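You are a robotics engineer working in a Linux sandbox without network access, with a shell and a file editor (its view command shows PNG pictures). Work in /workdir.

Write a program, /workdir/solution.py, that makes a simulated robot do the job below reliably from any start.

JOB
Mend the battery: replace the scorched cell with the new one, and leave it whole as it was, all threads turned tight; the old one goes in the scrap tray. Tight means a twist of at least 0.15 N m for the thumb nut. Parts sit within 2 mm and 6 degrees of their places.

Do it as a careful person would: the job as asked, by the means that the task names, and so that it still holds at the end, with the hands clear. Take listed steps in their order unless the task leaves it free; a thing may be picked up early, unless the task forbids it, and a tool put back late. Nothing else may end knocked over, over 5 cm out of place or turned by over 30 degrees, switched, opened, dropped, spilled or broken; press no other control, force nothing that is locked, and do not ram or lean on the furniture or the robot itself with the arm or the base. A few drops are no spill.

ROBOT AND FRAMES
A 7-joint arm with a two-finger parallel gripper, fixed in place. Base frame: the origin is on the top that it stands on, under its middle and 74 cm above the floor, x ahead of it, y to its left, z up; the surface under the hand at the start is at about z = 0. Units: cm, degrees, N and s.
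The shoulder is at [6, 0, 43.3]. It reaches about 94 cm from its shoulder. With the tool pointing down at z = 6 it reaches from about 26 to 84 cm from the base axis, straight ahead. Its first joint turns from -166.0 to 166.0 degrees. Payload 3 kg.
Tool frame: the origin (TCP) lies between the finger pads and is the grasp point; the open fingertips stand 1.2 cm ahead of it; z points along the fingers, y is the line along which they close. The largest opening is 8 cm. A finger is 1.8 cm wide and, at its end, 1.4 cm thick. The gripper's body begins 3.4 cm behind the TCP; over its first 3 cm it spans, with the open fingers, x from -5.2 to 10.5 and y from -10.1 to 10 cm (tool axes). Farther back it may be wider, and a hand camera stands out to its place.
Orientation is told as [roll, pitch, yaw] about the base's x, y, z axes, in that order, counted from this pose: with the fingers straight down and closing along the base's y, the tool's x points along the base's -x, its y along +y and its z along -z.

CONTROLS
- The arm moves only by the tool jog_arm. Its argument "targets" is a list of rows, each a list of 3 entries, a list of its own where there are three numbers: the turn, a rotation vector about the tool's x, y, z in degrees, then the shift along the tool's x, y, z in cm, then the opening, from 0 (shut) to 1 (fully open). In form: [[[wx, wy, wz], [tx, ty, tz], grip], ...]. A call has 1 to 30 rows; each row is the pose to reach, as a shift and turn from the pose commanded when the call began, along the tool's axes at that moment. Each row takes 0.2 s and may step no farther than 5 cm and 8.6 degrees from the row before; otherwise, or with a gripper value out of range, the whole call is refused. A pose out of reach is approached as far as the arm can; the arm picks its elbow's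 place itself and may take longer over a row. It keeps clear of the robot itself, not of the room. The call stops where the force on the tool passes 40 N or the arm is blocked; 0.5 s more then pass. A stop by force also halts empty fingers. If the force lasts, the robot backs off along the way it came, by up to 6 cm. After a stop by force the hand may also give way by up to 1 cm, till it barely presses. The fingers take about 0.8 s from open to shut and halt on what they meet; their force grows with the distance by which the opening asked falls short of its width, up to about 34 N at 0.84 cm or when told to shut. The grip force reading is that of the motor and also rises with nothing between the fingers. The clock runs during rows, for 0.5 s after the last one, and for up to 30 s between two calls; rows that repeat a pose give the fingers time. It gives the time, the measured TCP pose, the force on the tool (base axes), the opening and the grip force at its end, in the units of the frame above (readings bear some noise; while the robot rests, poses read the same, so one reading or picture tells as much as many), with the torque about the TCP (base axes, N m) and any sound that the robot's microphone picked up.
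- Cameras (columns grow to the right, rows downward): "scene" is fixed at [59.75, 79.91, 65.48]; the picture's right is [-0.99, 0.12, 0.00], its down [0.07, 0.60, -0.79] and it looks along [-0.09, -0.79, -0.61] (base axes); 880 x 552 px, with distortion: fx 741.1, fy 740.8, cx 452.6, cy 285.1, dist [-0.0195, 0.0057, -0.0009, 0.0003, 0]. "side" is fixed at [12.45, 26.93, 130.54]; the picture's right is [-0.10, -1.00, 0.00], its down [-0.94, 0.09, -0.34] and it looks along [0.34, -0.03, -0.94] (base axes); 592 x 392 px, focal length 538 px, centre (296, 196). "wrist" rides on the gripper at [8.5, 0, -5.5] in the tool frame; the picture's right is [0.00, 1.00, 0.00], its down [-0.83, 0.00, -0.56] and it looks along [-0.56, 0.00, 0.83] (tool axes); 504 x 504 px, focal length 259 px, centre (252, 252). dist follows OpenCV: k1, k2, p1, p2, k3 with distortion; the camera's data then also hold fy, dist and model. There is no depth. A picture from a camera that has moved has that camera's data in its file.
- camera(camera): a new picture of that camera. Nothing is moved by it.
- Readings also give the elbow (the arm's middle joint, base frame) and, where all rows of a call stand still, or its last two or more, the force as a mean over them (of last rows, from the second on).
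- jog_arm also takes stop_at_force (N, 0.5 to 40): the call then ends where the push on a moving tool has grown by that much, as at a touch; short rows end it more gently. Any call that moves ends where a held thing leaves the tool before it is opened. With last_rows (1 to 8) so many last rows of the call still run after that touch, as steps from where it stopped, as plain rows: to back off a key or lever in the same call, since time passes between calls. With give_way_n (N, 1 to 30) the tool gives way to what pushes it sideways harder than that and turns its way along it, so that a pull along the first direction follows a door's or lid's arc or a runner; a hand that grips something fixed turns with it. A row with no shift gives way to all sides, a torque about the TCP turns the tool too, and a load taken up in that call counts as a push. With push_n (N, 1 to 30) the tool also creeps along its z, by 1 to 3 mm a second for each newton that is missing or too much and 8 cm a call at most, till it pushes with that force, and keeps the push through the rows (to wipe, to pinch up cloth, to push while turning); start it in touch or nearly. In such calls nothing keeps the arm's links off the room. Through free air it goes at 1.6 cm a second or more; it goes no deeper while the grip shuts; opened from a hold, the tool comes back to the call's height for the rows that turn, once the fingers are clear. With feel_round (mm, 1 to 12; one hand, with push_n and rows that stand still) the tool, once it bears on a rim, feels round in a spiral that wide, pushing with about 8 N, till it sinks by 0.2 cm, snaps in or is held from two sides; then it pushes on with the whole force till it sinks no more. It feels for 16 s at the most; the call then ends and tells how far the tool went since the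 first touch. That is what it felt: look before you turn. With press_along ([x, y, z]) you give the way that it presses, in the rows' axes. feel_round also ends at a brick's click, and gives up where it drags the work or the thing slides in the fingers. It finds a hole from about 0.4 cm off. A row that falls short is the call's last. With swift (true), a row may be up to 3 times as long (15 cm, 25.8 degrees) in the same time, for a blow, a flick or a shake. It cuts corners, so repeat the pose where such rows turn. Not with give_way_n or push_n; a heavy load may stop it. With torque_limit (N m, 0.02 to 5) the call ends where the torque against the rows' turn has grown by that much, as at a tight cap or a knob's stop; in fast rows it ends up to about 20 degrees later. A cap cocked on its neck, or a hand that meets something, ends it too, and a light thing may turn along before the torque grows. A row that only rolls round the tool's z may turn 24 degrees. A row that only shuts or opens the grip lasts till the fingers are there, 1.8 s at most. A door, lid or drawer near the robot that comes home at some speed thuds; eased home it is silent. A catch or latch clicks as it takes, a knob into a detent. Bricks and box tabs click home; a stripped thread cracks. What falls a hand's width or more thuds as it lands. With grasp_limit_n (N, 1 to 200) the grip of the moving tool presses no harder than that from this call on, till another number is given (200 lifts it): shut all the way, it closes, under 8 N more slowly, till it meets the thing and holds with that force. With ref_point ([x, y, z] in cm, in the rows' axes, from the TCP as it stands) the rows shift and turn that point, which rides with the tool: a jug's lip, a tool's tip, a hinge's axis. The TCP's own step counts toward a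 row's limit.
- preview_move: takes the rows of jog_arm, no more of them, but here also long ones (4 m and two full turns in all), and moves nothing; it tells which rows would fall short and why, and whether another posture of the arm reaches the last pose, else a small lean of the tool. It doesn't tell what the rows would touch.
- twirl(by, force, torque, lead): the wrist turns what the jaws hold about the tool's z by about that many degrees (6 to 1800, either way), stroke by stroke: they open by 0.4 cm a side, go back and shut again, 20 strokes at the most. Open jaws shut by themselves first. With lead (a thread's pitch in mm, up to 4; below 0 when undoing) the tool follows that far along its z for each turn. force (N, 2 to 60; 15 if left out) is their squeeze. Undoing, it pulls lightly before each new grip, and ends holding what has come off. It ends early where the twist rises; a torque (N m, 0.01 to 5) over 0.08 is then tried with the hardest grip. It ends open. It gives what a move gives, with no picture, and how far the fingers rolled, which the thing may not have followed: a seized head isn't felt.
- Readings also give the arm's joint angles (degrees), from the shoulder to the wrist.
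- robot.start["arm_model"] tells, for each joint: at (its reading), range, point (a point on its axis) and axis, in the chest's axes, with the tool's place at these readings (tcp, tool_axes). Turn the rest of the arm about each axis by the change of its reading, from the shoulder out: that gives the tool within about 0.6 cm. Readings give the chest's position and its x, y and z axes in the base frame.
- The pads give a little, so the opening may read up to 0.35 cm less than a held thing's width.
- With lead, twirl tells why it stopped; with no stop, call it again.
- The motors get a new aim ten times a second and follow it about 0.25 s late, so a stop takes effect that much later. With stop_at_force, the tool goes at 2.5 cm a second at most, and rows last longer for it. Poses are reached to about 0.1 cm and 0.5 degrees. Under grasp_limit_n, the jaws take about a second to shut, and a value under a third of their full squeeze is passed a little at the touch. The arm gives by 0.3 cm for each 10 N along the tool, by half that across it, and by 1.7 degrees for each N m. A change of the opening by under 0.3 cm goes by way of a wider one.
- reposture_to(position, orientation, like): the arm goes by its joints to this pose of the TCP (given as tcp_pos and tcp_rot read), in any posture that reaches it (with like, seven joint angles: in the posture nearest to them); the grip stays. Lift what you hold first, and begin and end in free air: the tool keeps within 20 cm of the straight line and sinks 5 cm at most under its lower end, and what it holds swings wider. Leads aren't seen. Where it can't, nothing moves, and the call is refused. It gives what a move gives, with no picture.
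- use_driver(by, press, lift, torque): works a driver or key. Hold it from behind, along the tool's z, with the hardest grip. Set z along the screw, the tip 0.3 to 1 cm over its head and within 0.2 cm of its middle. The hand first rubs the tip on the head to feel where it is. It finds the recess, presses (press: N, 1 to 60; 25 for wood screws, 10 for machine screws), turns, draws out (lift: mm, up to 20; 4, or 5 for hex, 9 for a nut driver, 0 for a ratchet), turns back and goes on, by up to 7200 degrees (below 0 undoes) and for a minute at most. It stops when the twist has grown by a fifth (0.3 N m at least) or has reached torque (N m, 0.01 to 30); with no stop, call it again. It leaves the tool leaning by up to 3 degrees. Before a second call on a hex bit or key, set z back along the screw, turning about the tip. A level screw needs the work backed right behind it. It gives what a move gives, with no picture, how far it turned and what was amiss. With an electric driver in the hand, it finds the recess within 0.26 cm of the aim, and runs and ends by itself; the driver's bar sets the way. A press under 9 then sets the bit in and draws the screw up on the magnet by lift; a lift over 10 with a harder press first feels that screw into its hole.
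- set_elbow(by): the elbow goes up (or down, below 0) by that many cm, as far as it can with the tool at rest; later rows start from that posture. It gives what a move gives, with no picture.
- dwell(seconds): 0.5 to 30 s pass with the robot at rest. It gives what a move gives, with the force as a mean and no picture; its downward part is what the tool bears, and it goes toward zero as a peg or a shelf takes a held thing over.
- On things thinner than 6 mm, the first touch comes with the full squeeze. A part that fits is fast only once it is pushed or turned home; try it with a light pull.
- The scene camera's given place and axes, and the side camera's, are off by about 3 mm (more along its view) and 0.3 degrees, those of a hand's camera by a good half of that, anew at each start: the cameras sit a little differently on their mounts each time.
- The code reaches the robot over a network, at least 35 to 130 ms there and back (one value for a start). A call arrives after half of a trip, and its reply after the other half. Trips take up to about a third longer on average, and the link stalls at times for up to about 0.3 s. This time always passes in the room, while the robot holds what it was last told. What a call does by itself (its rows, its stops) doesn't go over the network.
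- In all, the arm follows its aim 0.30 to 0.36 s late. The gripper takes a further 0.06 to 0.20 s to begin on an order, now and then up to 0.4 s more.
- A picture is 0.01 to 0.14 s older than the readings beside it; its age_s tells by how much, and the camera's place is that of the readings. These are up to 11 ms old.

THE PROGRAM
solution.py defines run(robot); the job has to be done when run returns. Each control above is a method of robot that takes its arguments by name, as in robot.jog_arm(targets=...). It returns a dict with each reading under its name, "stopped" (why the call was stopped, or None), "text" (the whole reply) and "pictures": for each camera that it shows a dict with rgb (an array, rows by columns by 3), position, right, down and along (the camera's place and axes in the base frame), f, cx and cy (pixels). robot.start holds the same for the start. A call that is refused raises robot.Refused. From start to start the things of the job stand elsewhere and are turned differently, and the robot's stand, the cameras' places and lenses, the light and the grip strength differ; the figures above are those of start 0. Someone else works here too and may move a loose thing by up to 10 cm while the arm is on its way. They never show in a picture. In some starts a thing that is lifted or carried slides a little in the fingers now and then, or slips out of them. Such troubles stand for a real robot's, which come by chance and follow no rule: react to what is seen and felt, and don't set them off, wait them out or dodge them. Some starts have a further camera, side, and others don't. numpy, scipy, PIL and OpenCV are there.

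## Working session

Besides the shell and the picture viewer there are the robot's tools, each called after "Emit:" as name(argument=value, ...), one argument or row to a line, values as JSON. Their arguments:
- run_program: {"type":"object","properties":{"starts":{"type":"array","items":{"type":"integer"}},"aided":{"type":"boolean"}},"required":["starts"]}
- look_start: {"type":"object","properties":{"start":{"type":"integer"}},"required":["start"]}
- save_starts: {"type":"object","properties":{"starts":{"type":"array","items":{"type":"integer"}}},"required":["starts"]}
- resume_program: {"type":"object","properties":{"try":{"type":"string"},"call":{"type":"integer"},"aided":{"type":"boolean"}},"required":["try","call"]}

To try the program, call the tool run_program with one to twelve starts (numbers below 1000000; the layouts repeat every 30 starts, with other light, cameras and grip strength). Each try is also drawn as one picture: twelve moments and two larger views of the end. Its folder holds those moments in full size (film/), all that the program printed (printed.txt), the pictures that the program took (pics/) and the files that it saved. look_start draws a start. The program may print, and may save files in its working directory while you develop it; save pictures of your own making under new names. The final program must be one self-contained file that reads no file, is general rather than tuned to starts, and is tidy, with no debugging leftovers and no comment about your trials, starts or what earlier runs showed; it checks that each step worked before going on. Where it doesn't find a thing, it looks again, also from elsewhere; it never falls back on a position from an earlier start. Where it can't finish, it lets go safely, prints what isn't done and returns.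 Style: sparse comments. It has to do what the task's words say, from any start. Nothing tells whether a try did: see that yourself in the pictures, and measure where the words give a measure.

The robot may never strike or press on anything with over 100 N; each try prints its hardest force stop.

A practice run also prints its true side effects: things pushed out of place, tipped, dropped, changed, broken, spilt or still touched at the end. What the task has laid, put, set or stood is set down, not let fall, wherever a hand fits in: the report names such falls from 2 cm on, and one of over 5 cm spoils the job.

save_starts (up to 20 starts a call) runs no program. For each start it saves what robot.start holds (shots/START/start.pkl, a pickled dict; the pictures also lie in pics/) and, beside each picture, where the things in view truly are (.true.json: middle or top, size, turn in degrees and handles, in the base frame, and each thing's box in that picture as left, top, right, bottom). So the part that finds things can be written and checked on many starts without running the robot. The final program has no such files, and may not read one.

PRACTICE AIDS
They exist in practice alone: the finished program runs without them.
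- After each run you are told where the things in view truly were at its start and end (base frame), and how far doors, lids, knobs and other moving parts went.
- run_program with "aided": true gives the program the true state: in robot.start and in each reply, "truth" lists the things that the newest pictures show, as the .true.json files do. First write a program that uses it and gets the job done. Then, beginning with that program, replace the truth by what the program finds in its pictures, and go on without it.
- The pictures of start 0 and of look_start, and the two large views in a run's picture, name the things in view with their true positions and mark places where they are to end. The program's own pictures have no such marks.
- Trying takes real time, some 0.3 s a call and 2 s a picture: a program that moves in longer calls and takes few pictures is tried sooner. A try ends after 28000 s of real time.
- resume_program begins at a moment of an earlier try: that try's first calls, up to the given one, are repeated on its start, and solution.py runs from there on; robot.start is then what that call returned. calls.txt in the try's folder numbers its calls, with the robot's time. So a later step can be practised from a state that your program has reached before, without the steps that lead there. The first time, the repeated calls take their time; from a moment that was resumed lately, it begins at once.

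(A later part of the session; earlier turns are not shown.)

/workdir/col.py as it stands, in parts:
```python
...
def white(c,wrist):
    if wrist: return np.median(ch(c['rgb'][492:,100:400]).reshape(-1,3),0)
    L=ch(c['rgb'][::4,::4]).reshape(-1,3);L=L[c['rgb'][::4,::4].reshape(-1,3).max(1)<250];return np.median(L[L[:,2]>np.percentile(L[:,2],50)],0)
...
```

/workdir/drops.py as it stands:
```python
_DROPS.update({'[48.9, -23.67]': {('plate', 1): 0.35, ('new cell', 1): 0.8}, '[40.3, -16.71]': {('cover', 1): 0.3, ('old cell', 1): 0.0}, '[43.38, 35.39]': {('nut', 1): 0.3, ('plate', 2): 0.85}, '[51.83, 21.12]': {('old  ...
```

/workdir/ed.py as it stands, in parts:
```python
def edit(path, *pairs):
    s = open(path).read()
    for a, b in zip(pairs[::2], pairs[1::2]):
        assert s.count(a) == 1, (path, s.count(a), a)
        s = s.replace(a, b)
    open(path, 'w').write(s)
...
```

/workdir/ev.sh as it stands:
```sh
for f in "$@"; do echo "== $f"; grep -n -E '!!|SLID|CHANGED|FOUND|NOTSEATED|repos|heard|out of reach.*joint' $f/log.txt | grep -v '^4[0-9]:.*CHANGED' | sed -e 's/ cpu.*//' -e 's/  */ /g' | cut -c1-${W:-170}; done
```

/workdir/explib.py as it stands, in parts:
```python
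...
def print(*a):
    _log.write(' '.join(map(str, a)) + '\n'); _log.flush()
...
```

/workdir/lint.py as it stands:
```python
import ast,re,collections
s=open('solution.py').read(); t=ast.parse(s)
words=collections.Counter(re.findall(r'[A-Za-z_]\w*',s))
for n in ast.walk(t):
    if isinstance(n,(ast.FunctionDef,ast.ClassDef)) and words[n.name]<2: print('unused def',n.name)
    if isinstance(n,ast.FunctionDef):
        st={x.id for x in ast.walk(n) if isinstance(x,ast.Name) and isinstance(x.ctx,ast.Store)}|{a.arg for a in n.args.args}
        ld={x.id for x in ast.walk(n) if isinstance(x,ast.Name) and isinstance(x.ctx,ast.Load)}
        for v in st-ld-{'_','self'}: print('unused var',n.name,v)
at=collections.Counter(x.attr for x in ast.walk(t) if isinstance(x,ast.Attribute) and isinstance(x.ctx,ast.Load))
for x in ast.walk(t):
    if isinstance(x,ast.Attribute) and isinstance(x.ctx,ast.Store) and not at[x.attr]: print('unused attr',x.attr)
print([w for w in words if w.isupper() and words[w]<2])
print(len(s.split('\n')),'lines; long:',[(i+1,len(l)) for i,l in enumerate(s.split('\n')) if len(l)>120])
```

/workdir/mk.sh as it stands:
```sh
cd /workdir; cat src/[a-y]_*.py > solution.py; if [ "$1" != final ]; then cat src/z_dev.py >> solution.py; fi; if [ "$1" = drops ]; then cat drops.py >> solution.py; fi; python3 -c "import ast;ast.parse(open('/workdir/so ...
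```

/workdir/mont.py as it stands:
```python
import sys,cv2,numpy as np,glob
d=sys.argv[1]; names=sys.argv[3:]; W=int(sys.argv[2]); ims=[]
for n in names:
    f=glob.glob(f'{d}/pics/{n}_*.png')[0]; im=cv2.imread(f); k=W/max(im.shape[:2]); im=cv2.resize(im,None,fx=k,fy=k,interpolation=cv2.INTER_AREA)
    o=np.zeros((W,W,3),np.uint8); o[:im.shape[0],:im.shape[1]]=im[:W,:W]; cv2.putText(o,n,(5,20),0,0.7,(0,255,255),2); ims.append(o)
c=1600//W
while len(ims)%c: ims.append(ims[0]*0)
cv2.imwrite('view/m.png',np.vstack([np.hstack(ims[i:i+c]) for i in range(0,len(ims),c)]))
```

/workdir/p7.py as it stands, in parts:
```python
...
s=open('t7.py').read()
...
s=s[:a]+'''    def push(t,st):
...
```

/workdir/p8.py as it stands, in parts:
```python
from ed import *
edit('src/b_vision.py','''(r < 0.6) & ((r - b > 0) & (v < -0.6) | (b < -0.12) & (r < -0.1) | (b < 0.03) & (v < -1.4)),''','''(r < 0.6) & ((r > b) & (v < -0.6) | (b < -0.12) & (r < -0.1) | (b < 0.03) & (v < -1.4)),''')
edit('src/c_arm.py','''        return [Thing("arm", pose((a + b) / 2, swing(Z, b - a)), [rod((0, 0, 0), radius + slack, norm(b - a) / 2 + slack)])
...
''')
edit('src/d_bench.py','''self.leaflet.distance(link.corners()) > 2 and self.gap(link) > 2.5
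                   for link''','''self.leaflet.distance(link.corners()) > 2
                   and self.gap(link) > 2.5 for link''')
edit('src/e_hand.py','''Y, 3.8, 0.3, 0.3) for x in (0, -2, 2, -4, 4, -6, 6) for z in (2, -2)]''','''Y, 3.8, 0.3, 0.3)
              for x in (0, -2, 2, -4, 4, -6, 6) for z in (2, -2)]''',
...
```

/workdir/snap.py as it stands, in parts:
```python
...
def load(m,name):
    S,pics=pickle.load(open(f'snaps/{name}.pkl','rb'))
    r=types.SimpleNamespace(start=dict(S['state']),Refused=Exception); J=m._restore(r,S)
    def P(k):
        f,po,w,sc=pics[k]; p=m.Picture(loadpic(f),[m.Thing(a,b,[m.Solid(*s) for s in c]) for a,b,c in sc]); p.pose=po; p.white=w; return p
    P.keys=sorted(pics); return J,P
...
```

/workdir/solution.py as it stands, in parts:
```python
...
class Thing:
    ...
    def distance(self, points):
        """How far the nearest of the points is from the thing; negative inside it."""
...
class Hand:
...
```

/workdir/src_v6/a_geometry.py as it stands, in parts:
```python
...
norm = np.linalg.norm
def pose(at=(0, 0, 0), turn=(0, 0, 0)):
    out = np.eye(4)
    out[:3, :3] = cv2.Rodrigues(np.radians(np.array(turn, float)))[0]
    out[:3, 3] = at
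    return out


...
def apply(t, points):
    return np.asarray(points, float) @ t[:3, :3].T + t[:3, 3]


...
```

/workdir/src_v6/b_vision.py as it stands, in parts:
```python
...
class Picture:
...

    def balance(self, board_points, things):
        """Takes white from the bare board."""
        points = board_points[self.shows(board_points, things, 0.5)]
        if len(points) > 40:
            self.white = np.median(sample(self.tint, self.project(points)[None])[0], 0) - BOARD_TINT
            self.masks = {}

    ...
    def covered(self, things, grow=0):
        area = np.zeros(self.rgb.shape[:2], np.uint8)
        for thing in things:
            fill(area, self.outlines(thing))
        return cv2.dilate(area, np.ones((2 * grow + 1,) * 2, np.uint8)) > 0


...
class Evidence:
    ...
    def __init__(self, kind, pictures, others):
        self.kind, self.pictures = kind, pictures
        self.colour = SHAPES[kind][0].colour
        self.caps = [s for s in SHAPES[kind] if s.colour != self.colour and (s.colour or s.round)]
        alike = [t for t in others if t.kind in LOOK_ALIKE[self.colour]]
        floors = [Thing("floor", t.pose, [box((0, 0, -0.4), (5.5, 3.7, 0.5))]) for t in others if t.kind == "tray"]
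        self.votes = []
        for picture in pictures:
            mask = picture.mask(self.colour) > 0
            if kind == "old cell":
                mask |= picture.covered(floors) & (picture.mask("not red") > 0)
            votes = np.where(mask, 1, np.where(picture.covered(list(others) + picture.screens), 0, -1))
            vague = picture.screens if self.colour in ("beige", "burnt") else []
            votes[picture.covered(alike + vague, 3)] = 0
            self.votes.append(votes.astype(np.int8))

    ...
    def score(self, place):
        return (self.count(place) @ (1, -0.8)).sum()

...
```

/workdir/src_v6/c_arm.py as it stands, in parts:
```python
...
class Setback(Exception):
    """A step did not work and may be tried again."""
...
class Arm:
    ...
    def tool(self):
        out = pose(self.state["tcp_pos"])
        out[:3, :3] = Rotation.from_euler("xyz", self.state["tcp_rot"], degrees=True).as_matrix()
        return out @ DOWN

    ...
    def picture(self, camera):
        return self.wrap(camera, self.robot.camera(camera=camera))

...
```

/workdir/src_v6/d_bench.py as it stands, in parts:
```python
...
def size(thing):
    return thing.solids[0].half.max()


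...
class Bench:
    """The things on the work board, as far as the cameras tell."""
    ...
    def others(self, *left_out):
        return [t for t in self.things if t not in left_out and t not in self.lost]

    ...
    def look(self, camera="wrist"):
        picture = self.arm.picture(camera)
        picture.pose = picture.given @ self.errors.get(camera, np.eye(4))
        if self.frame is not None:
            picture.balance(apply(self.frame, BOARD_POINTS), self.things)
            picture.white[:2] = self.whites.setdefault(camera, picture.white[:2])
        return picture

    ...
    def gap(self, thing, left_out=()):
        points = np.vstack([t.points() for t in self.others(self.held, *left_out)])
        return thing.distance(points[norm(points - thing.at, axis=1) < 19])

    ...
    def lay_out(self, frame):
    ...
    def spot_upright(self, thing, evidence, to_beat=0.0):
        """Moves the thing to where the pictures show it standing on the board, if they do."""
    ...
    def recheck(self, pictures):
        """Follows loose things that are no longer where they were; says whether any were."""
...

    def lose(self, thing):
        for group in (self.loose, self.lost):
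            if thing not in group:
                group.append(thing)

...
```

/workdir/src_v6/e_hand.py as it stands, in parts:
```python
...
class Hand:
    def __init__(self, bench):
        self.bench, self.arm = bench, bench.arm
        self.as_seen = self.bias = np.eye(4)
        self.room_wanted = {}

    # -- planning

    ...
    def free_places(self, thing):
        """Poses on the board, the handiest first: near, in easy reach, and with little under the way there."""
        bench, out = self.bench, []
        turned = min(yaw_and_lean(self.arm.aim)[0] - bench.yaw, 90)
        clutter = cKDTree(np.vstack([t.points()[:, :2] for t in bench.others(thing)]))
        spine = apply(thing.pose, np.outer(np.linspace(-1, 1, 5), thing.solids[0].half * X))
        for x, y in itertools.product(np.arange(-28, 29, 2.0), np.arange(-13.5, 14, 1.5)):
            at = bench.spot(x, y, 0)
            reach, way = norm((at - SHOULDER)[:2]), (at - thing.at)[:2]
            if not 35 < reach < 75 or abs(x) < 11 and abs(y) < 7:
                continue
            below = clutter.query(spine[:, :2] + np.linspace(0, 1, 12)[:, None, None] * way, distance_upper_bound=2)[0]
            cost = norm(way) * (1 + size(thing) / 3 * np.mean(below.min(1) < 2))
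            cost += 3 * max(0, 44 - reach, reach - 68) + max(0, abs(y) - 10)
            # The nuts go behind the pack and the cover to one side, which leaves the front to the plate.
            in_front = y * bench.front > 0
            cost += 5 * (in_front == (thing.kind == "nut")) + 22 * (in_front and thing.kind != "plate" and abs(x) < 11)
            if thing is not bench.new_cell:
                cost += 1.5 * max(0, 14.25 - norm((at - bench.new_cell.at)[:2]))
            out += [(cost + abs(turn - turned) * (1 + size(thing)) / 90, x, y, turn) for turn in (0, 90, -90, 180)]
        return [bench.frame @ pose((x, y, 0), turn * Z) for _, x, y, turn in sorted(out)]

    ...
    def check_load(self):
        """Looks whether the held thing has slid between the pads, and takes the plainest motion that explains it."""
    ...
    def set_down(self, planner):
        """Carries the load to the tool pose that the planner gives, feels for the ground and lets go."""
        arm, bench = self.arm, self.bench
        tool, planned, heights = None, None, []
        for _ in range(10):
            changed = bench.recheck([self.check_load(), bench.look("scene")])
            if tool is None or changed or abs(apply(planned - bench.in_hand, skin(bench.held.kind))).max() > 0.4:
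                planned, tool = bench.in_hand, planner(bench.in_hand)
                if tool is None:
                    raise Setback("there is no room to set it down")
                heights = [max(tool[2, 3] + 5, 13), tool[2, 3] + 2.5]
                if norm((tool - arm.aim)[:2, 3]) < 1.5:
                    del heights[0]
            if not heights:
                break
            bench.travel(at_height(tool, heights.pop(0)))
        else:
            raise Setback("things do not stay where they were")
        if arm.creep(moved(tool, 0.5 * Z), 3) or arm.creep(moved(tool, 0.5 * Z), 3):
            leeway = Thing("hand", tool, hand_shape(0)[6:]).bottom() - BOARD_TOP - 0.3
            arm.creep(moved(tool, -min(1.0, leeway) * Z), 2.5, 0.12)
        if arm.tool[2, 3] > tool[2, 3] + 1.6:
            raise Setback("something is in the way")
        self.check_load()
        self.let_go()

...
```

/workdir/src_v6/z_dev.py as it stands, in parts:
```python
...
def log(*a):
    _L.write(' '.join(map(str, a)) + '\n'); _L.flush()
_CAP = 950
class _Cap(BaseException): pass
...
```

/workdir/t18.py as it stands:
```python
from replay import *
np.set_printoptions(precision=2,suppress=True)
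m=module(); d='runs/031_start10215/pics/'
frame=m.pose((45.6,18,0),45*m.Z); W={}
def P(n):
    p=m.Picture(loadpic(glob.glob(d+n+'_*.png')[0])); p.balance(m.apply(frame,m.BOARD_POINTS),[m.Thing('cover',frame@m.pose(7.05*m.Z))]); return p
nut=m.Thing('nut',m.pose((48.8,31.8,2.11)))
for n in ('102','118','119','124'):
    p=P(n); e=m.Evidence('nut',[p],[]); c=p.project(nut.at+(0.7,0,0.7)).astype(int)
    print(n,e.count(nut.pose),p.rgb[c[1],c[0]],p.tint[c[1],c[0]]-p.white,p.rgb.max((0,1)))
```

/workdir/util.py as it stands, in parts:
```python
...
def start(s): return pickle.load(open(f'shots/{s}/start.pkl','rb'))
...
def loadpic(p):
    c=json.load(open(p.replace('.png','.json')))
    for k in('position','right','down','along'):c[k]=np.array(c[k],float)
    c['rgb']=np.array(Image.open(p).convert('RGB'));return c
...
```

View /workdir/view/m.png

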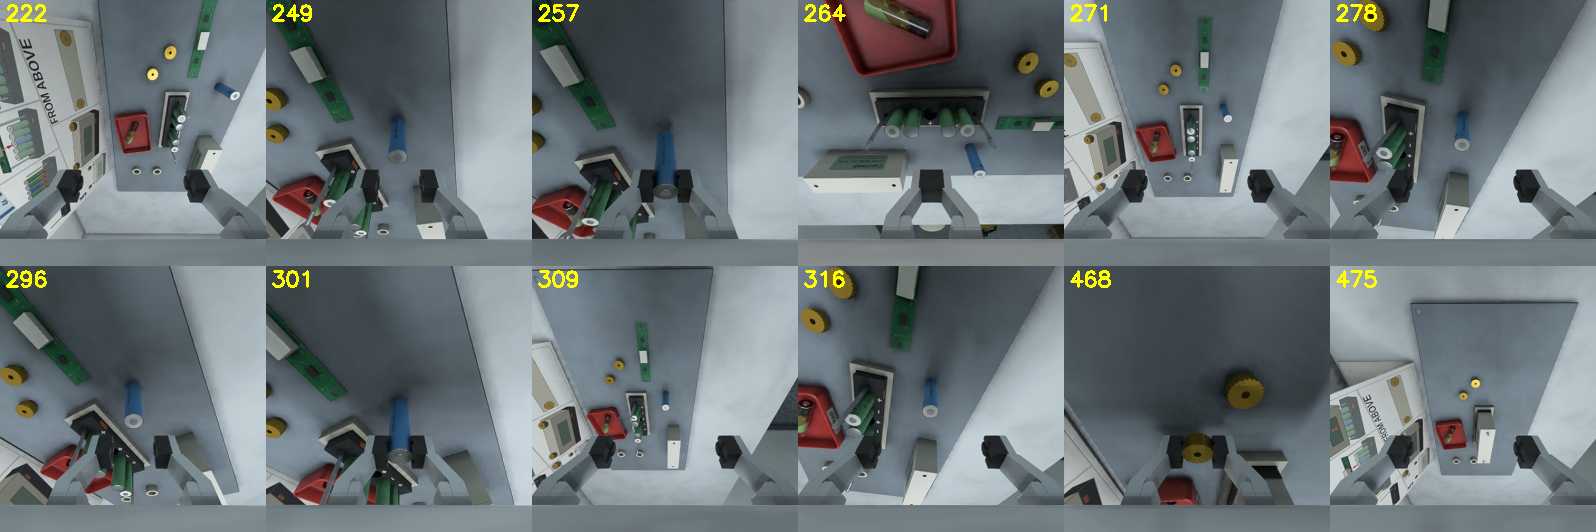

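```bash
cd /workdir && python3 - <<'E'
from ed import *
edit('src/b_vision.py',
'''            votes = np.where(mask, 1, np.where(picture.covered(list(others) + picture.screens), 0, -1))
''','''            unsure = picture.covered(list(others) + picture.screens)
            if kind == "nut":
                unsure |= picture.glare()
            votes = np.where(mask, 1, np.where(unsure, 0, -1))
''',
'''    def balance(self, board_points, things):
''','''    def glare(self):
        """Where the picture is as bright as brass that mirrors a lamp."""
        return self.tint[..., 2] > min(self.white[2] + 0.25, np.log(230))

    def balance(self, board_points, things):
''')
edit('src/d_bench.py',
'''        points = np.vstack([t.points() for t in self.others(self.held, *left_out)])
''','''        """The room around a thing. A full hand cannot search, so lost things then count where they were last seen."""
        points = np.vstack([t.points() for t in self.others(self.held, *left_out) + (self.lost if self.held else [])])
''',
'''    def lose(self, thing):
''','''    def glimpse_lost(self, pictures):
        """Notes roughly where lost things show; says whether that is anywhere new."""
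        evidence = {thing: self.evidence(thing, pictures) for thing in self.lost}
        return any([self.spot_upright(thing, e, max(0, e.score(thing.pose))) for thing, e in evidence.items()])

    def lose(self, thing):
''')
edit('src/e_hand.py',
'''            changed = bench.recheck([self.check_load(), bench.look("scene")])
''','''            pictures = [self.check_load(), bench.look("scene")]
            changed = bench.recheck(pictures) | bench.glimpse_lost(pictures)
''',
'''        if arm.tool[2, 3] > tool[2, 3] + 1.6:
            raise Setback("something is in the way")
''','''        if arm.tool[2, 3] > tool[2, 3] + min(1.6, size(bench.held)):
            self.taken_spots.append(apply(tool, bench.in_hand[:3, 3]))
            raise Setback("something is in the way")
''',
'''        self.room_wanted = {}

    # -- planning''','''        self.room_wanted, self.taken_spots = {}, []

    # -- planning''',
'''            if thing is not bench.new_cell:
''','''            cost += 60 * any(norm((at - spot)[:2]) < 7 for spot in self.taken_spots)
            if thing is not bench.new_cell:
''')
E
bash mk.sh final; python3 lint.py; bash mk.sh; cat >> t18.py <<'E'
class R: start={'pictures':{'scene':loadpic(d+'000_scene.png')}}
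class A: robot=R
b=m.Bench(A); b.lay_out(frame); b.tray=b.new_cell=None
for n,h in ((('118','119'),(50,22.4,13.5)),(('124','125'),(48.8,31.8,12.3)),(('127','128'),(48.8,31.8,4.6))):
  ps=[P(k) for k in n]
  for at in ((48.8,31.8,2.11),(42,28,2.11)):
    b.nuts[0].pose=m.pose(at); b.held=b.nuts[1]; b.held.pose=m.pose(h); b.loose=list(b.nuts); b.lost=[]
    print(n,at,b.recheck(ps),len(b.lost),b.glimpse_lost(ps),b.nuts[0].at,b.glimpse_lost(ps),'%.1f'%b.gap(nut,[b.held]))
E
python3 t18.py
```

```text
['INTER_LINEAR', 'BORDER_REPLICATE', 'MORPH_OPEN', 'CC_STAT_AREA', 'TCP']
1901 lines; long: []
102 [[3.63 0.77]] [142. 124.  44.] [ 0.22 -0.95 -0.24] [221. 234. 232.]
118 [[0.22 1.21]] [231. 240. 222.] [ 0.06 -0.07  0.44] [241. 245. 234.]
119 [[5.81 1.83]] [226. 179.  67.] [ 0.21 -0.85 -0.01] [255. 249. 237.]
124 [[4.59 0.62]] [111.  98.  34.] [ 0.22 -0.97 -0.42] [243. 255. 255.]
('118', '119') (48.8, 31.8, 2.11) False 0 False [48.8  31.8   2.11] False -0.0
('118', '119') (42, 28, 2.11) True 1 True [48.9  31.8   2.11] False -0.1
('124', '125') (48.8, 31.8, 2.11) False 0 False [48.8  31.8   2.11] False -0.0
('124', '125') (42, 28, 2.11) True 1 True [48.96 31.73  2.11] False -0.2
('127', '128') (48.8, 31.8, 2.11) False 0 False [48.8  31.8   2.11] False -0.0
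('127', '128') (42, 28, 2.11) True 1 True [48.96 31.56  2.11] False -0.3
```

```bash
cd /workdir && bash mk.sh && sed -i 's/^_CAP = 950/_CAP = 165/' solution.py && cat >> solution.py <<'E'

_take = Hand.take
def _take2(self, thing, grip):
    _take(self, thing, grip); b = self.bench
    if thing is b.nuts[1]:
        b.lose(b.nuts[0]); log('   !! first nut marked lost')
        if len(b.fixed_cameras) and abs(b.arm.robot.start['pictures']['scene']['position'][0] - _X) > 0.01:
            log('   !! blind')
            def gap(s, thing, left_out=()):
                points = np.vstack([t.points() for t in s.others(s.held, *left_out)])
                return thing.distance(points[norm(points - thing.at, axis=1) < 19])
            Bench.gap = gap
Hand.take = _take2
E
echo "_X = $(python3 -c "import json;print(json.load(open('runs/031_start10215/pics/000_scene.json'))['position'][0])")" >> solution.py; tail -1 solution.py
```

```text
_X = 49.3
```

Emit:
run_program(
  starts=[10215,315],
  aided=true,
)

```text
start 10215: the program ran to its end; ended at 585 s after 166 calls; force stops 0; side effects: none; picture: runs/032_start10215/film.png
truly, at the start (base frame, cm): new cell middle [56.4, 19.6, 4.7], turned 135.0 degrees; pack cover middle [45.6, 18.0, 7.0], turned -135.0 degrees; thumb nut middle [50.0, 22.4, 11.0], turned -135.0 degrees; thumb nut middle [41.2, 13.7, 11.0], turned -135.0 degrees; pack scrap top [33.9, -0.7, 1.8], turned -135.0 degrees; cell holder middle [45.6, 18.0, 6.3], turned -135.0 degrees; grey work board middle [45.6, 18.0, 1.4], turned -135.0 degrees; leaflet middle [65.4, -1.7, 13.3], turned -135.0 degrees; scrap tray middle [33.9, -0.7, 2.7], turned -135.0 degrees
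truly, at the end (base frame, cm): battery cell middle [48.6, 21.1, 5.1], turned -135.0 degrees; battery cell middle [47.1, 19.5, 5.1], turned -135.0 degrees; new cell middle [56.3, 19.6, 4.7], turned 135.0 degrees; battery cell middle [44.1, 16.5, 5.1], turned -135.0 degrees; battery cell middle [42.5, 14.9, 5.1], turned -135.0 degrees; contact plate middle [45.5, 18.0, 9.0], turned -135.0 degrees; pack cover middle [37.5, 29.0, 4.6], turned -135.0 degrees; thumb nut middle [57.6, 34.3, 2.1], turned -52.0 degrees; thumb nut middle [48.7, 31.9, 2.1], turned -53.0 degrees; scorched cell middle [45.6, 18.0, 5.1], turned -135.0 degrees; pack scrap top [33.9, -0.7, 1.8], turned -135.0 degrees; cell holder middle [45.6, 18.0, 6.3], turned -135.0 degrees; grey work board middle [45.6, 18.0, 1.4], turned -135.0 degrees; scrap tray middle [33.9, -0.7, 2.7], turned -135.0 degrees; leaflet middle [65.4, -1.7, 13.3], turned -135.0 degrees

start 315: the program ran to its end; ended at 582 s after 166 calls; force stops 0; side effects: pack cover is still touched; picture: runs/032_start315/film.png
truly, at the start (base frame, cm): new cell middle [56.4, 19.6, 4.7], turned 135.0 degrees; pack cover middle [45.6, 18.0, 7.0], turned -135.0 degrees; thumb nut middle [50.0, 22.4, 11.0], turned -135.0 degrees; thumb nut middle [41.2, 13.7, 11.0], turned -135.0 degrees; pack scrap top [33.9, -0.7, 1.8], turned -135.0 degrees; leaflet middle [65.4, -1.7, 13.3], turned -135.0 degrees; scrap tray middle [33.9, -0.7, 2.7], turned -135.0 degrees; cell holder middle [45.6, 18.0, 6.3], turned -135.0 degrees; grey work board middle [45.6, 18.0, 1.4], turned -135.0 degrees
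truly, at the end (base frame, cm): battery cell middle [48.6, 21.1, 5.1], turned -135.0 degrees; battery cell middle [47.0, 19.5, 5.1], turned -135.0 degrees; new cell middle [56.3, 19.6, 4.7], turned 135.0 degrees; contact plate middle [45.5, 18.0, 9.0], turned -135.0 degrees; pack cover middle [37.5, 28.9, 7.1], turned -135.0 degrees; thumb nut middle [54.4, 37.4, 2.1], turned -59.0 degrees; thumb nut middle [48.9, 31.8, 2.1], turned -54.0 degrees; scorched cell middle [45.5, 18.0, 5.1], turned -135.0 degrees; cell holder middle [45.5, 18.0, 6.3], turned -135.0 degrees; grey work board middle [45.6, 18.0, 1.4], turned -135.0 degrees; scrap tray middle [33.9, -0.7, 2.7], turned -135.0 degrees; leaflet middle [65.4, -1.7, 13.3], turned -135.0 degrees
```

```bash
cd /workdir && W=120 bash ev.sh runs/032_*; python3 mont.py runs/031_start3040 266 422 424 425 428 434 441
```

```text
== runs/032_start10215
54: # recheck CHANGED tray [33.77 -0.86 2.7 ] yaw 45.0 up [0. 0. 1.]; new cell [56.43 19.57 4.65] yaw 45.0 up [0. 0. 1.]
145: !! first nut marked lost
225: # search FOUND nut [48.72 31.85 2.11] yaw -10.0 up [0. 0. 1.]
== runs/032_start315
143: !! first nut marked lost
144: !! blind
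183: !! Setback something is in the way
269: # search FOUND nut [48.85 31.79 2.11] yaw 12.5 up [0. 0. 1.]
```

View /workdir/view/m.png

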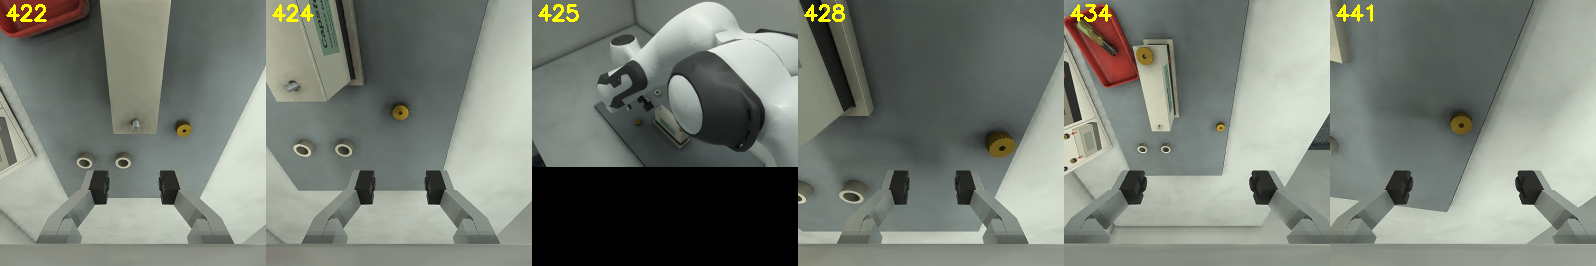

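```bash
cd /workdir && bash mk.sh final && python3 lint.py && tail -5 solution.py && cp solution.py final_033.py
```

```text
['INTER_LINEAR', 'BORDER_REPLICATE', 'MORPH_OPEN', 'CC_STAT_AREA', 'TCP']
1901 lines; long: []


def run(robot):
    undone = Job(robot).mend()
    print("Not done: " + "; ".join(undone) + "." if undone else "The battery is mended.")
```

Emit:
run_program(
  starts=[20025,21010,22012,23006,24011,25002,26024,27013,28019,29016,30016,31010],
)

```text
start 20025: the program ran to its end; ended at 1390 s after 506 calls; force stops 0; side effects: none; picture: runs/033_start20025/film.png
truly, at the start (base frame, cm): new cell middle [56.4, 19.6, 4.7], turned 135.0 degrees; pack cover middle [45.6, 18.0, 7.0], turned -135.0 degrees; thumb nut middle [50.0, 22.4, 11.0], turned -135.0 degrees; thumb nut middle [41.2, 13.7, 11.0], turned -135.0 degrees; pack scrap top [33.9, -0.7, 1.8], turned -135.0 degrees; cell holder middle [45.6, 18.0, 6.3], turned -135.0 degrees; grey work board middle [45.6, 18.0, 1.4], turned -135.0 degrees; scrap tray middle [33.9, -0.7, 2.7], turned -135.0 degrees
truly, at the end (base frame, cm): battery cell middle [48.6, 21.1, 5.1], turned -134.0 degrees; battery cell middle [47.1, 19.5, 5.1], turned -134.0 degrees; new cell middle [45.6, 18.0, 5.1], turned 151.0 degrees; battery cell middle [44.1, 16.5, 5.1], turned -134.0 degrees; battery cell middle [42.6, 14.9, 5.1], turned -134.0 degrees; contact plate middle [45.6, 18.0, 9.0], turned -135.0 degrees; pack cover middle [45.6, 17.9, 7.0], turned -135.0 degrees; thumb nut middle [49.9, 22.4, 11.0], turned -90.0 degrees; thumb nut middle [41.2, 13.6, 11.0], turned 69.0 degrees; scorched cell middle [32.9, -1.0, 2.7], turned 164.0 degrees; pack scrap top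 [33.9, -0.7, 1.8], turned -135.0 degrees; cell holder middle [45.6, 18.0, 6.3], turned -135.0 degrees; grey work board middle [45.6, 18.0, 1.4], turned -135.0 degrees; leaflet middle [65.4, -1.7, 13.3], turned -135.0 degrees; scrap tray middle [33.9, -0.7, 2.7], turned -135.0 degrees
The battery is mended.

start 21010: the program ran to its end; ended at 1392 s after 484 calls; force stops 0; side effects: none; picture: runs/033_start21010/film.png
truly, at the start (base frame, cm): new cell middle [78.2, 36.9, 4.7], turned -106.0 degrees; pack cover middle [59.7, 25.1, 7.0], turned -135.0 degrees; thumb nut middle [64.1, 29.5, 11.0], turned -135.0 degrees; thumb nut middle [55.4, 20.7, 11.0], turned -135.0 degrees; pack scrap top [62.3, 13.7, 1.8], turned 60.0 degrees; cell holder middle [59.7, 25.1, 6.3], turned -135.0 degrees; grey work board middle [59.7, 25.1, 1.4], turned -135.0 degrees; scrap tray middle [62.3, 13.7, 2.7], turned 60.0 degrees
truly, at the end (base frame, cm): battery cell middle [62.7, 28.1, 5.1], turned -135.0 degrees; battery cell middle [61.2, 26.6, 5.1], turned -135.0 degrees; new cell middle [59.7, 25.1, 5.1], turned -106.0 degrees; battery cell middle [58.1, 23.6, 5.1], turned -135.0 degrees; battery cell middle [56.6, 22.0, 5.1], turned -135.0 degrees; contact plate middle [59.7, 25.1, 9.0], turned -135.0 degrees; pack cover middle [59.8, 25.1, 7.0], turned -135.0 degrees; thumb nut middle [64.0, 29.5, 11.0], turned -35.0 degrees; thumb nut middle [55.3, 20.7, 11.0], turned -5.0 degrees; scorched cell middle [60.3, 11.7, 2.7], turned -170.0 degrees; pack scrap top [62.3, 13.6, 1.8], turned 60.0 degrees; cell holder middle [59.7, 25.1, 6.3], turned -135.0 degrees; grey work board middle [59.7, 25.1, 1.4], turned -135.0 degrees; scrap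 tray middle [62.3, 13.6, 2.7], turned 60.0 degrees; leaflet middle [79.1, 3.9, 13.3], turned -136.0 degrees
The battery is mended.

start 22012: the program ran to its end; ended at 1363 s after 491 calls; force stops 0; side effects: none; picture: runs/033_start22012/film.png
truly, at the start (base frame, cm): new cell middle [46.5, 32.4, 4.7], turned 83.0 degrees; pack cover middle [59.7, 32.2, 7.0], turned -135.0 degrees; thumb nut middle [64.1, 36.6, 11.0], turned -135.0 degrees; thumb nut middle [55.4, 27.8, 11.0], turned -135.0 degrees; pack scrap top [69.1, 27.4, 1.8], turned -126.0 degrees; cell holder middle [59.7, 32.2, 6.3], turned -135.0 degrees; grey work board middle [59.7, 32.2, 1.4], turned -135.0 degrees; scrap tray middle [69.1, 27.4, 2.7], turned -126.0 degrees
truly, at the end (base frame, cm): battery cell middle [62.8, 35.2, 5.1], turned -136.0 degrees; battery cell middle [61.2, 33.7, 5.1], turned -136.0 degrees; new cell middle [59.7, 32.1, 5.1], turned 97.0 degrees; battery cell middle [58.2, 30.7, 5.1], turned -136.0 degrees; battery cell middle [56.6, 29.2, 5.1], turned -136.0 degrees; contact plate middle [59.7, 32.1, 9.0], turned -135.0 degrees; pack cover middle [59.8, 32.2, 7.0], turned -136.0 degrees; thumb nut middle [64.1, 36.5, 11.0], turned -5.0 degrees; thumb nut middle [55.3, 27.8, 11.0], turned 85.0 degrees; scorched cell middle [68.9, 26.5, 2.7], turned 174.0 degrees; pack scrap top [69.1, 27.4, 1.8], turned -126.0 degrees; cell holder middle [59.7, 32.1, 6.3], turned -135.0 degrees; grey work board middle [59.7, 32.2, 1.4], turned -135.0 degrees; scrap tray middle [69.1, 27.4, 2.7], turned -126.0 degrees; leaflet middle [79.5, 12.4, 13.3], turned -135.0 degrees
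The battery is mended.

start 23006: the program ran to its end; ended at 1347 s after 481 calls; force stops 0; side effects: none; picture: runs/033_start23006/film.png
truly, at the start (base frame, cm): new cell middle [75.7, 35.4, 4.7], turned -71.0 degrees; pack cover middle [66.8, 25.1, 7.0], turned -135.0 degrees; thumb nut middle [71.2, 29.5, 11.0], turned -135.0 degrees; thumb nut middle [62.4, 20.7, 11.0], turned -135.0 degrees; pack scrap top [55.2, 6.4, 1.8], turned -135.0 degrees; scrap tray middle [55.2, 6.4, 2.7], turned -135.0 degrees; cell holder middle [66.8, 25.1, 6.3], turned -135.0 degrees; leaflet middle [86.6, 5.3, 13.3], turned -135.0 degrees; grey work board middle [66.8, 25.1, 1.4], turned -135.0 degrees
truly, at the end (base frame, cm): battery cell middle [69.8, 28.1, 5.1], turned -135.0 degrees; battery cell middle [68.3, 26.6, 5.1], turned -135.0 degrees; new cell middle [66.7, 25.1, 5.1], turned -57.0 degrees; battery cell middle [65.3, 23.6, 5.1], turned -135.0 degrees; battery cell middle [63.7, 22.1, 5.1], turned -136.0 degrees; contact plate middle [66.8, 25.1, 9.0], turned -135.0 degrees; pack cover middle [66.9, 25.0, 7.0], turned -135.0 degrees; thumb nut middle [71.2, 29.4, 11.0], turned 96.0 degrees; thumb nut middle [62.4, 20.7, 11.0], turned 75.0 degrees; scorched cell middle [54.3, 4.9, 2.7], turned -77.0 degrees; pack scrap top [55.1, 6.4, 1.8], turned -135.0 degrees; cell holder middle [66.8, 25.1, 6.3], turned -135.0 degrees; grey work board middle [66.8, 25.1, 1.4], turned -135.0 degrees; leaflet middle [86.6, 5.3, 13.3], turned -135.0 degrees; scrap tray middle [55.1, 6.4, 2.7], turned -135.0 degrees
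The battery is mended.

start 24011: the program ran to its end; ended at 1376 s after 474 calls; force stops 0; side effects: none; picture: runs/033_start24011/film.png
truly, at the start (base frame, cm): new cell middle [67.2, 40.2, 4.7], turned 0.0 degrees; pack cover middle [56.2, 28.6, 7.0], turned -135.0 degrees; thumb nut middle [60.6, 33.0, 11.0], turned -135.0 degrees; thumb nut middle [51.8, 24.3, 11.0], turned -135.0 degrees; pack scrap top [44.5, 9.9, 1.8], turned -135.0 degrees; scrap tray middle [44.5, 9.9, 2.7], turned -135.0 degrees; leaflet middle [74.9, 7.8, 13.3], turned -136.0 degrees; cell holder middle [56.2, 28.6, 6.3], turned -135.0 degrees; grey work board middle [56.2, 28.6, 1.4], turned -135.0 degrees
truly, at the end (base frame, cm): battery cell middle [59.3, 31.6, 5.1], turned -136.0 degrees; battery cell middle [57.7, 30.1, 5.1], turned -136.0 degrees; new cell middle [56.2, 28.6, 5.1], turned 14.0 degrees; battery cell middle [54.6, 27.1, 5.1], turned -136.0 degrees; battery cell middle [53.1, 25.6, 5.1], turned -136.0 degrees; contact plate middle [56.2, 28.6, 9.0], turned -135.0 degrees; pack cover middle [56.1, 28.6, 7.0], turned -135.0 degrees; thumb nut middle [60.6, 33.0, 11.0], turned 9.0 degrees; thumb nut middle [51.8, 24.3, 11.0], turned 0.0 degrees; scorched cell middle [43.5, 9.4, 2.7], turned -73.0 degrees; pack scrap top [44.5, 9.9, 1.8], turned -135.0 degrees; cell holder middle [56.2, 28.6, 6.3], turned -135.0 degrees; grey work board middle [56.2, 28.6, 1.4], turned -135.0 degrees; leaflet middle [74.9, 7.8, 13.3], turned -136.0 degrees; scrap tray middle [44.5, 9.9, 2.7], turned -135.0 degrees
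The battery is mended.

start 25002: the program ran to its end; ended at 1356 s after 475 calls; force stops 0; side effects: none; picture: runs/033_start25002/film.png
truly, at the start (base frame, cm): new cell middle [66.0, 41.9, 4.7], turned 92.0 degrees; pack cover middle [56.2, 28.6, 7.0], turned -135.0 degrees; thumb nut middle [60.6, 33.0, 11.0], turned -135.0 degrees; thumb nut middle [51.8, 24.3, 11.0], turned -135.0 degrees; pack scrap top [60.2, 18.3, 1.8], turned 55.0 degrees; scrap tray middle [60.2, 18.3, 2.7], turned 55.0 degrees; cell holder middle [56.2, 28.6, 6.3], turned -135.0 degrees; grey work board middle [56.2, 28.6, 1.4], turned -135.0 degrees; leaflet middle [76.0, 8.9, 13.3], turned -135.0 degrees
truly, at the end (base frame, cm): battery cell middle [59.3, 31.6, 5.1], turned -135.0 degrees; battery cell middle [57.7, 30.1, 5.1], turned -136.0 degrees; new cell middle [56.2, 28.6, 5.1], turned 92.0 degrees; battery cell middle [54.6, 27.1, 5.1], turned -136.0 degrees; battery cell middle [53.1, 25.6, 5.1], turned -136.0 degrees; contact plate middle [56.2, 28.6, 9.0], turned -136.0 degrees; pack cover middle [56.2, 28.6, 7.0], turned -136.0 degrees; thumb nut middle [60.6, 33.0, 11.0], turned 84.0 degrees; thumb nut middle [51.8, 24.3, 11.0], turned -4.0 degrees; scorched cell middle [61.2, 16.5, 2.7], turned -37.0 degrees; pack scrap top [60.2, 18.2, 1.8], turned 55.0 degrees; cell holder middle [56.2, 28.6, 6.3], turned -135.0 degrees; grey work board middle [56.2, 28.6, 1.4], turned -135.0 degrees; scrap tray middle [60.2, 18.2, 2.7], turned 55.0 degrees; leaflet middle [76.0, 8.9, 13.3], turned -135.0 degrees
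The battery is mended.

start 26024: the program ran to its end; ended at 1362 s after 475 calls; force stops 0; side effects: none; picture: runs/033_start26024/film.png
truly, at the start (base frame, cm): new cell middle [52.8, 42.6, 4.7], turned 150.0 degrees; pack cover middle [52.7, 32.2, 7.0], turned -135.0 degrees; thumb nut middle [57.1, 36.6, 11.0], turned -135.0 degrees; thumb nut middle [48.3, 27.8, 11.0], turned -135.0 degrees; pack scrap top [41.0, 13.4, 1.8], turned -135.0 degrees; leaflet middle [72.3, 11.7, 13.3], turned -135.0 degrees; scrap tray middle [41.0, 13.4, 2.7], turned -135.0 degrees; cell holder middle [52.7, 32.2, 6.3], turned -135.0 degrees; grey work board middle [52.7, 32.2, 1.4], turned -135.0 degrees
truly, at the end (base frame, cm): battery cell middle [55.7, 35.2, 5.1], turned -135.0 degrees; battery cell middle [54.2, 33.7, 5.1], turned -136.0 degrees; new cell middle [52.7, 32.1, 5.1], turned 119.0 degrees; battery cell middle [51.1, 30.7, 5.1], turned -136.0 degrees; battery cell middle [49.6, 29.1, 5.1], turned -136.0 degrees; contact plate middle [52.7, 32.2, 9.0], turned -135.0 degrees; pack cover middle [52.7, 32.2, 7.0], turned -135.0 degrees; thumb nut middle [57.1, 36.5, 11.0], turned 1.0 degrees; thumb nut middle [48.2, 27.8, 11.0], turned -3.0 degrees; scorched cell middle [39.9, 12.7, 2.7], turned -75.0 degrees; pack scrap top [41.0, 13.4, 1.8], turned -135.0 degrees; cell holder middle [52.6, 32.1, 6.3], turned -135.0 degrees; grey work board middle [52.7, 32.2, 1.4], turned -135.0 degrees; leaflet middle [72.3, 11.7, 13.3], turned -135.0 degrees; scrap tray middle [41.0, 13.4, 2.7], turned -135.0 degrees
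The battery is mended.

start 27013: the program ran to its end; ended at 1411 s after 476 calls; force stops 0; side effects: none; picture: runs/033_start27013/film.png
truly, at the start (base frame, cm): new cell middle [51.0, 10.0, 4.7], turned 60.0 degrees; pack cover middle [49.1, 21.6, 7.0], turned -135.0 degrees; thumb nut middle [53.5, 26.0, 11.0], turned -135.0 degrees; thumb nut middle [44.8, 17.2, 11.0], turned -135.0 degrees; pack scrap top [37.5, 2.8, 1.8], turned -135.0 degrees; scrap tray middle [37.5, 2.8, 2.7], turned -135.0 degrees; leaflet middle [71.1, 3.1, 13.3], turned -136.0 degrees; cell holder middle [49.1, 21.6, 6.3], turned -135.0 degrees; grey work board middle [49.1, 21.6, 1.4], turned -135.0 degrees
truly, at the end (base frame, cm): battery cell middle [52.2, 24.5, 5.1], turned -136.0 degrees; battery cell middle [50.6, 23.1, 5.1], turned -135.0 degrees; new cell middle [49.1, 21.5, 5.1], turned 30.0 degrees; battery cell middle [47.6, 20.0, 5.1], turned -135.0 degrees; battery cell middle [46.1, 18.5, 5.1], turned -135.0 degrees; contact plate middle [49.1, 21.6, 9.0], turned -136.0 degrees; pack cover middle [49.2, 21.5, 7.0], turned -135.0 degrees; thumb nut middle [53.5, 25.9, 11.0], turned -93.0 degrees; thumb nut middle [44.7, 17.2, 11.0], turned -85.0 degrees; scorched cell middle [37.5, 3.1, 2.7], turned -13.0 degrees; pack scrap top [37.5, 2.8, 1.8], turned -135.0 degrees; cell holder middle [49.1, 21.5, 6.3], turned -135.0 degrees; grey work board middle [49.1, 21.6, 1.4], turned -135.0 degrees; scrap tray middle [37.5, 2.8, 2.7], turned -135.0 degrees; leaflet middle [71.1, 3.1, 13.3], turned -136.0 degrees
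The battery is mended.

start 28019: the program ran to its end; ended at 1340 s after 478 calls; force stops 0; side effects: none; picture: runs/033_start28019/film.png
truly, at the start (base frame, cm): new cell middle [76.9, 25.7, 4.7], turned 132.0 degrees; pack cover middle [59.7, 18.0, 7.0], turned -135.0 degrees; thumb nut middle [64.1, 22.4, 11.0], turned -135.0 degrees; thumb nut middle [55.4, 13.7, 11.0], turned -135.0 degrees; pack scrap top [65.1, 9.0, 1.8], turned 39.0 degrees; scrap tray middle [65.1, 9.0, 2.7], turned 39.0 degrees; cell holder middle [59.7, 18.0, 6.3], turned -135.0 degrees; grey work board middle [59.7, 18.0, 1.4], turned -135.0 degrees; leaflet middle [79.5, -1.7, 13.3], turned -135.0 degrees
truly, at the end (base frame, cm): battery cell middle [62.8, 21.0, 5.1], turned -135.0 degrees; battery cell middle [61.3, 19.5, 5.1], turned -136.0 degrees; new cell middle [59.7, 18.1, 5.1], turned 130.0 degrees; battery cell middle [58.2, 16.5, 5.1], turned -136.0 degrees; battery cell middle [56.6, 15.0, 5.1], turned -136.0 degrees; contact plate middle [59.7, 18.1, 9.0], turned -136.0 degrees; pack cover middle [59.7, 18.0, 7.0], turned -136.0 degrees; thumb nut middle [64.1, 22.4, 11.0], turned 97.0 degrees; thumb nut middle [55.3, 13.7, 11.0], turned -87.0 degrees; scorched cell middle [66.3, 8.5, 2.7], turned -79.0 degrees; pack scrap top [65.1, 9.0, 1.8], turned 39.0 degrees; cell holder middle [59.7, 18.0, 6.3], turned -135.0 degrees; grey work board middle [59.7, 18.0, 1.4], turned -135.0 degrees; scrap tray middle [65.1, 9.0, 2.7], turned 39.0 degrees; leaflet middle [79.5, -1.7, 13.3], turned -135.0 degrees
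The battery is mended.

start 29016: the program ran to its end; ended at 1489 s after 549 calls; force stops 1, the hardest at 40 N; side effects: none; picture: runs/033_start29016/film.png
truly, at the start (base frame, cm): new cell middle [61.1, 34.4, 4.7], turned -6.0 degrees; pack cover middle [59.8, 25.1, 7.0], turned -135.0 degrees; thumb nut middle [64.1, 29.5, 11.0], turned -135.0 degrees; thumb nut middle [55.4, 20.7, 11.0], turned -135.0 degrees; pack scrap top [52.5, 12.7, 1.8], turned 138.0 degrees; cell holder middle [59.8, 25.1, 6.3], turned -135.0 degrees; scrap tray middle [52.5, 12.7, 2.7], turned 138.0 degrees; grey work board middle [59.8, 25.1, 1.4], turned -135.0 degrees
truly, at the end (base frame, cm): battery cell middle [62.8, 28.1, 5.1], turned -136.0 degrees; battery cell middle [61.3, 26.6, 5.1], turned -135.0 degrees; new cell middle [59.7, 25.1, 5.1], turned -36.0 degrees; battery cell middle [58.2, 23.6, 5.1], turned -136.0 degrees; battery cell middle [56.6, 22.1, 5.1], turned -136.0 degrees; contact plate middle [59.6, 25.1, 9.0], turned -136.0 degrees; pack cover middle [59.8, 25.1, 7.0], turned -135.0 degrees; thumb nut middle [64.1, 29.4, 11.0], turned 6.0 degrees; thumb nut middle [55.3, 20.7, 11.0], turned -7.0 degrees; scorched cell middle [51.5, 13.0, 2.7], turned 78.0 degrees; pack scrap top [52.5, 12.7, 1.8], turned 138.0 degrees; cell holder middle [59.7, 25.1, 6.3], turned -135.0 degrees; grey work board middle [59.7, 25.1, 1.4], turned -135.0 degrees; scrap tray middle [52.5, 12.7, 2.7], turned 138.0 degrees; leaflet middle [79.5, 5.3, 13.3], turned -135.0 degrees
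The battery is mended.

start 30016: the program ran to its end; ended at 1380 s after 475 calls; force stops 0; side effects: none; picture: runs/033_start30016/film.png
truly, at the start (base frame, cm): new cell middle [71.8, 44.1, 4.7], turned -8.0 degrees; pack cover middle [59.7, 25.1, 7.0], turned -135.0 degrees; thumb nut middle [64.1, 29.5, 11.0], turned -135.0 degrees; thumb nut middle [55.4, 20.7, 11.0], turned -135.0 degrees; pack scrap top [48.1, 6.4, 1.8], turned -135.0 degrees; scrap tray middle [48.1, 6.4, 2.7], turned -135.0 degrees; cell holder middle [59.7, 25.1, 6.3], turned -135.0 degrees; leaflet middle [80.4, 5.1, 13.3], turned -135.0 degrees; grey work board middle [59.7, 25.1, 1.4], turned -135.0 degrees
truly, at the end (base frame, cm): battery cell middle [62.8, 28.1, 5.1], turned -136.0 degrees; battery cell middle [61.2, 26.6, 5.1], turned -136.0 degrees; new cell middle [59.7, 25.1, 5.1], turned -9.0 degrees; battery cell middle [58.1, 23.6, 5.1], turned -136.0 degrees; battery cell middle [56.6, 22.1, 5.1], turned -136.0 degrees; contact plate middle [59.7, 25.1, 9.0], turned -135.0 degrees; pack cover middle [59.8, 25.0, 7.0], turned -135.0 degrees; thumb nut middle [64.1, 29.4, 11.0], turned 84.0 degrees; thumb nut middle [55.3, 20.7, 11.0], turned -3.0 degrees; scorched cell middle [47.0, 5.9, 2.7], turned -75.0 degrees; pack scrap top [48.1, 6.4, 1.8], turned -135.0 degrees; cell holder middle [59.7, 25.1, 6.3], turned -135.0 degrees; grey work board middle [59.7, 25.1, 1.4], turned -135.0 degrees; scrap tray middle [48.1, 6.4, 2.7], turned -135.0 degrees; leaflet middle [80.4, 5.1, 13.3], turned -135.0 degrees
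The battery is mended.

start 31010: the program ran to its end; ended at 1962 s after 835 calls; force stops 0; side effects: none; picture: runs/033_start31010/film.png
truly, at the start (base frame, cm): new cell middle [63.5, 12.3, 4.7], turned 178.0 degrees; pack cover middle [66.8, 25.1, 7.0], turned -135.0 degrees; thumb nut middle [71.2, 29.5, 11.0], turned -135.0 degrees; thumb nut middle [62.4, 20.7, 11.0], turned -135.0 degrees; pack scrap top [55.2, 6.4, 1.8], turned -135.0 degrees; scrap tray middle [55.2, 6.4, 2.7], turned -135.0 degrees; cell holder middle [66.8, 25.1, 6.3], turned -135.0 degrees; grey work board middle [66.8, 25.1, 1.4], turned -135.0 degrees; leaflet middle [86.4, 5.3, 13.3], turned -135.0 degrees
truly, at the end (base frame, cm): pack cover middle [66.8, 25.1, 7.0], turned -135.0 degrees; thumb nut middle [71.2, 29.4, 11.0], turned -37.0 degrees; thumb nut middle [62.4, 20.7, 11.0], turned 126.0 degrees; scorched cell middle [55.5, 5.9, 2.7], turned 46.0 degrees; pack scrap top [55.1, 6.4, 1.8], turned -135.0 degrees; cell holder middle [66.8, 25.1, 6.3], turned -135.0 degrees; grey work board middle [66.8, 25.1, 1.4], turned -135.0 degrees; leaflet middle [86.4, 5.3, 13.3], turned -135.0 degrees; scrap tray middle [55.1, 6.4, 2.7], turned -135.0 degrees
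The battery is mended.
```

```bash
cd /workdir; for s in 20025 21010 22012 23006 24011 25002 26024 27013 28019 29016 30016 31010; do echo -n "$s: "; grep -E "dwell|twirl|repos" runs/033_start$s/calls.txt | awk '{printf "%s%s ", $1,substr($4,1,1)}'; echo; done
```

```text
20025: 71t 72t 73t 103t 104t 105t 220d 394t 414t 415t 455t 472t 473t 492t 
21010: 51t 52t 53t 82t 83t 84t 191d 366t 386t 387t 432t 449t 450t 470t 
22012: 52t 53t 54t 61d 94t 95t 96t 204d 376t 396t 397t 440t 457t 458t 477t 
23006: 54t 55t 56t 85t 86t 87t 194d 371t 389t 390t 430t 447t 448t 467t 
24011: 51t 52t 53t 82t 83t 84t 192d 366t 384t 385t 422t 439t 440t 460t 
25002: 51t 52t 53t 82t 83t 84t 192d 362t 382t 383t 421t 440t 441t 462t 
26024: 51t 52t 53t 85t 86t 87t 199d 360t 377t 378t 420t 437t 438t 461t 
27013: 53t 54t 55t 89t 90t 91t 207d 371t 388t 389t 425t 442t 443t 462t 
28019: 52t 53t 54t 87t 88t 89t 198d 366t 384t 385t 425t 444t 445t 464t 
29016: 54t 55t 56t 89t 90t 91t 98d 253d 439t 458t 459t 495t 515t 516t 535t 
30016: 52t 53t 54t 86t 87t 88t 196d 366t 383t 384t 421t 438t 439t 461t 
31010: 61t 62t 63t 94t 95t 96t 205d 409t 429t 430t 460d 519r 782t 799t 800t 821t 
```

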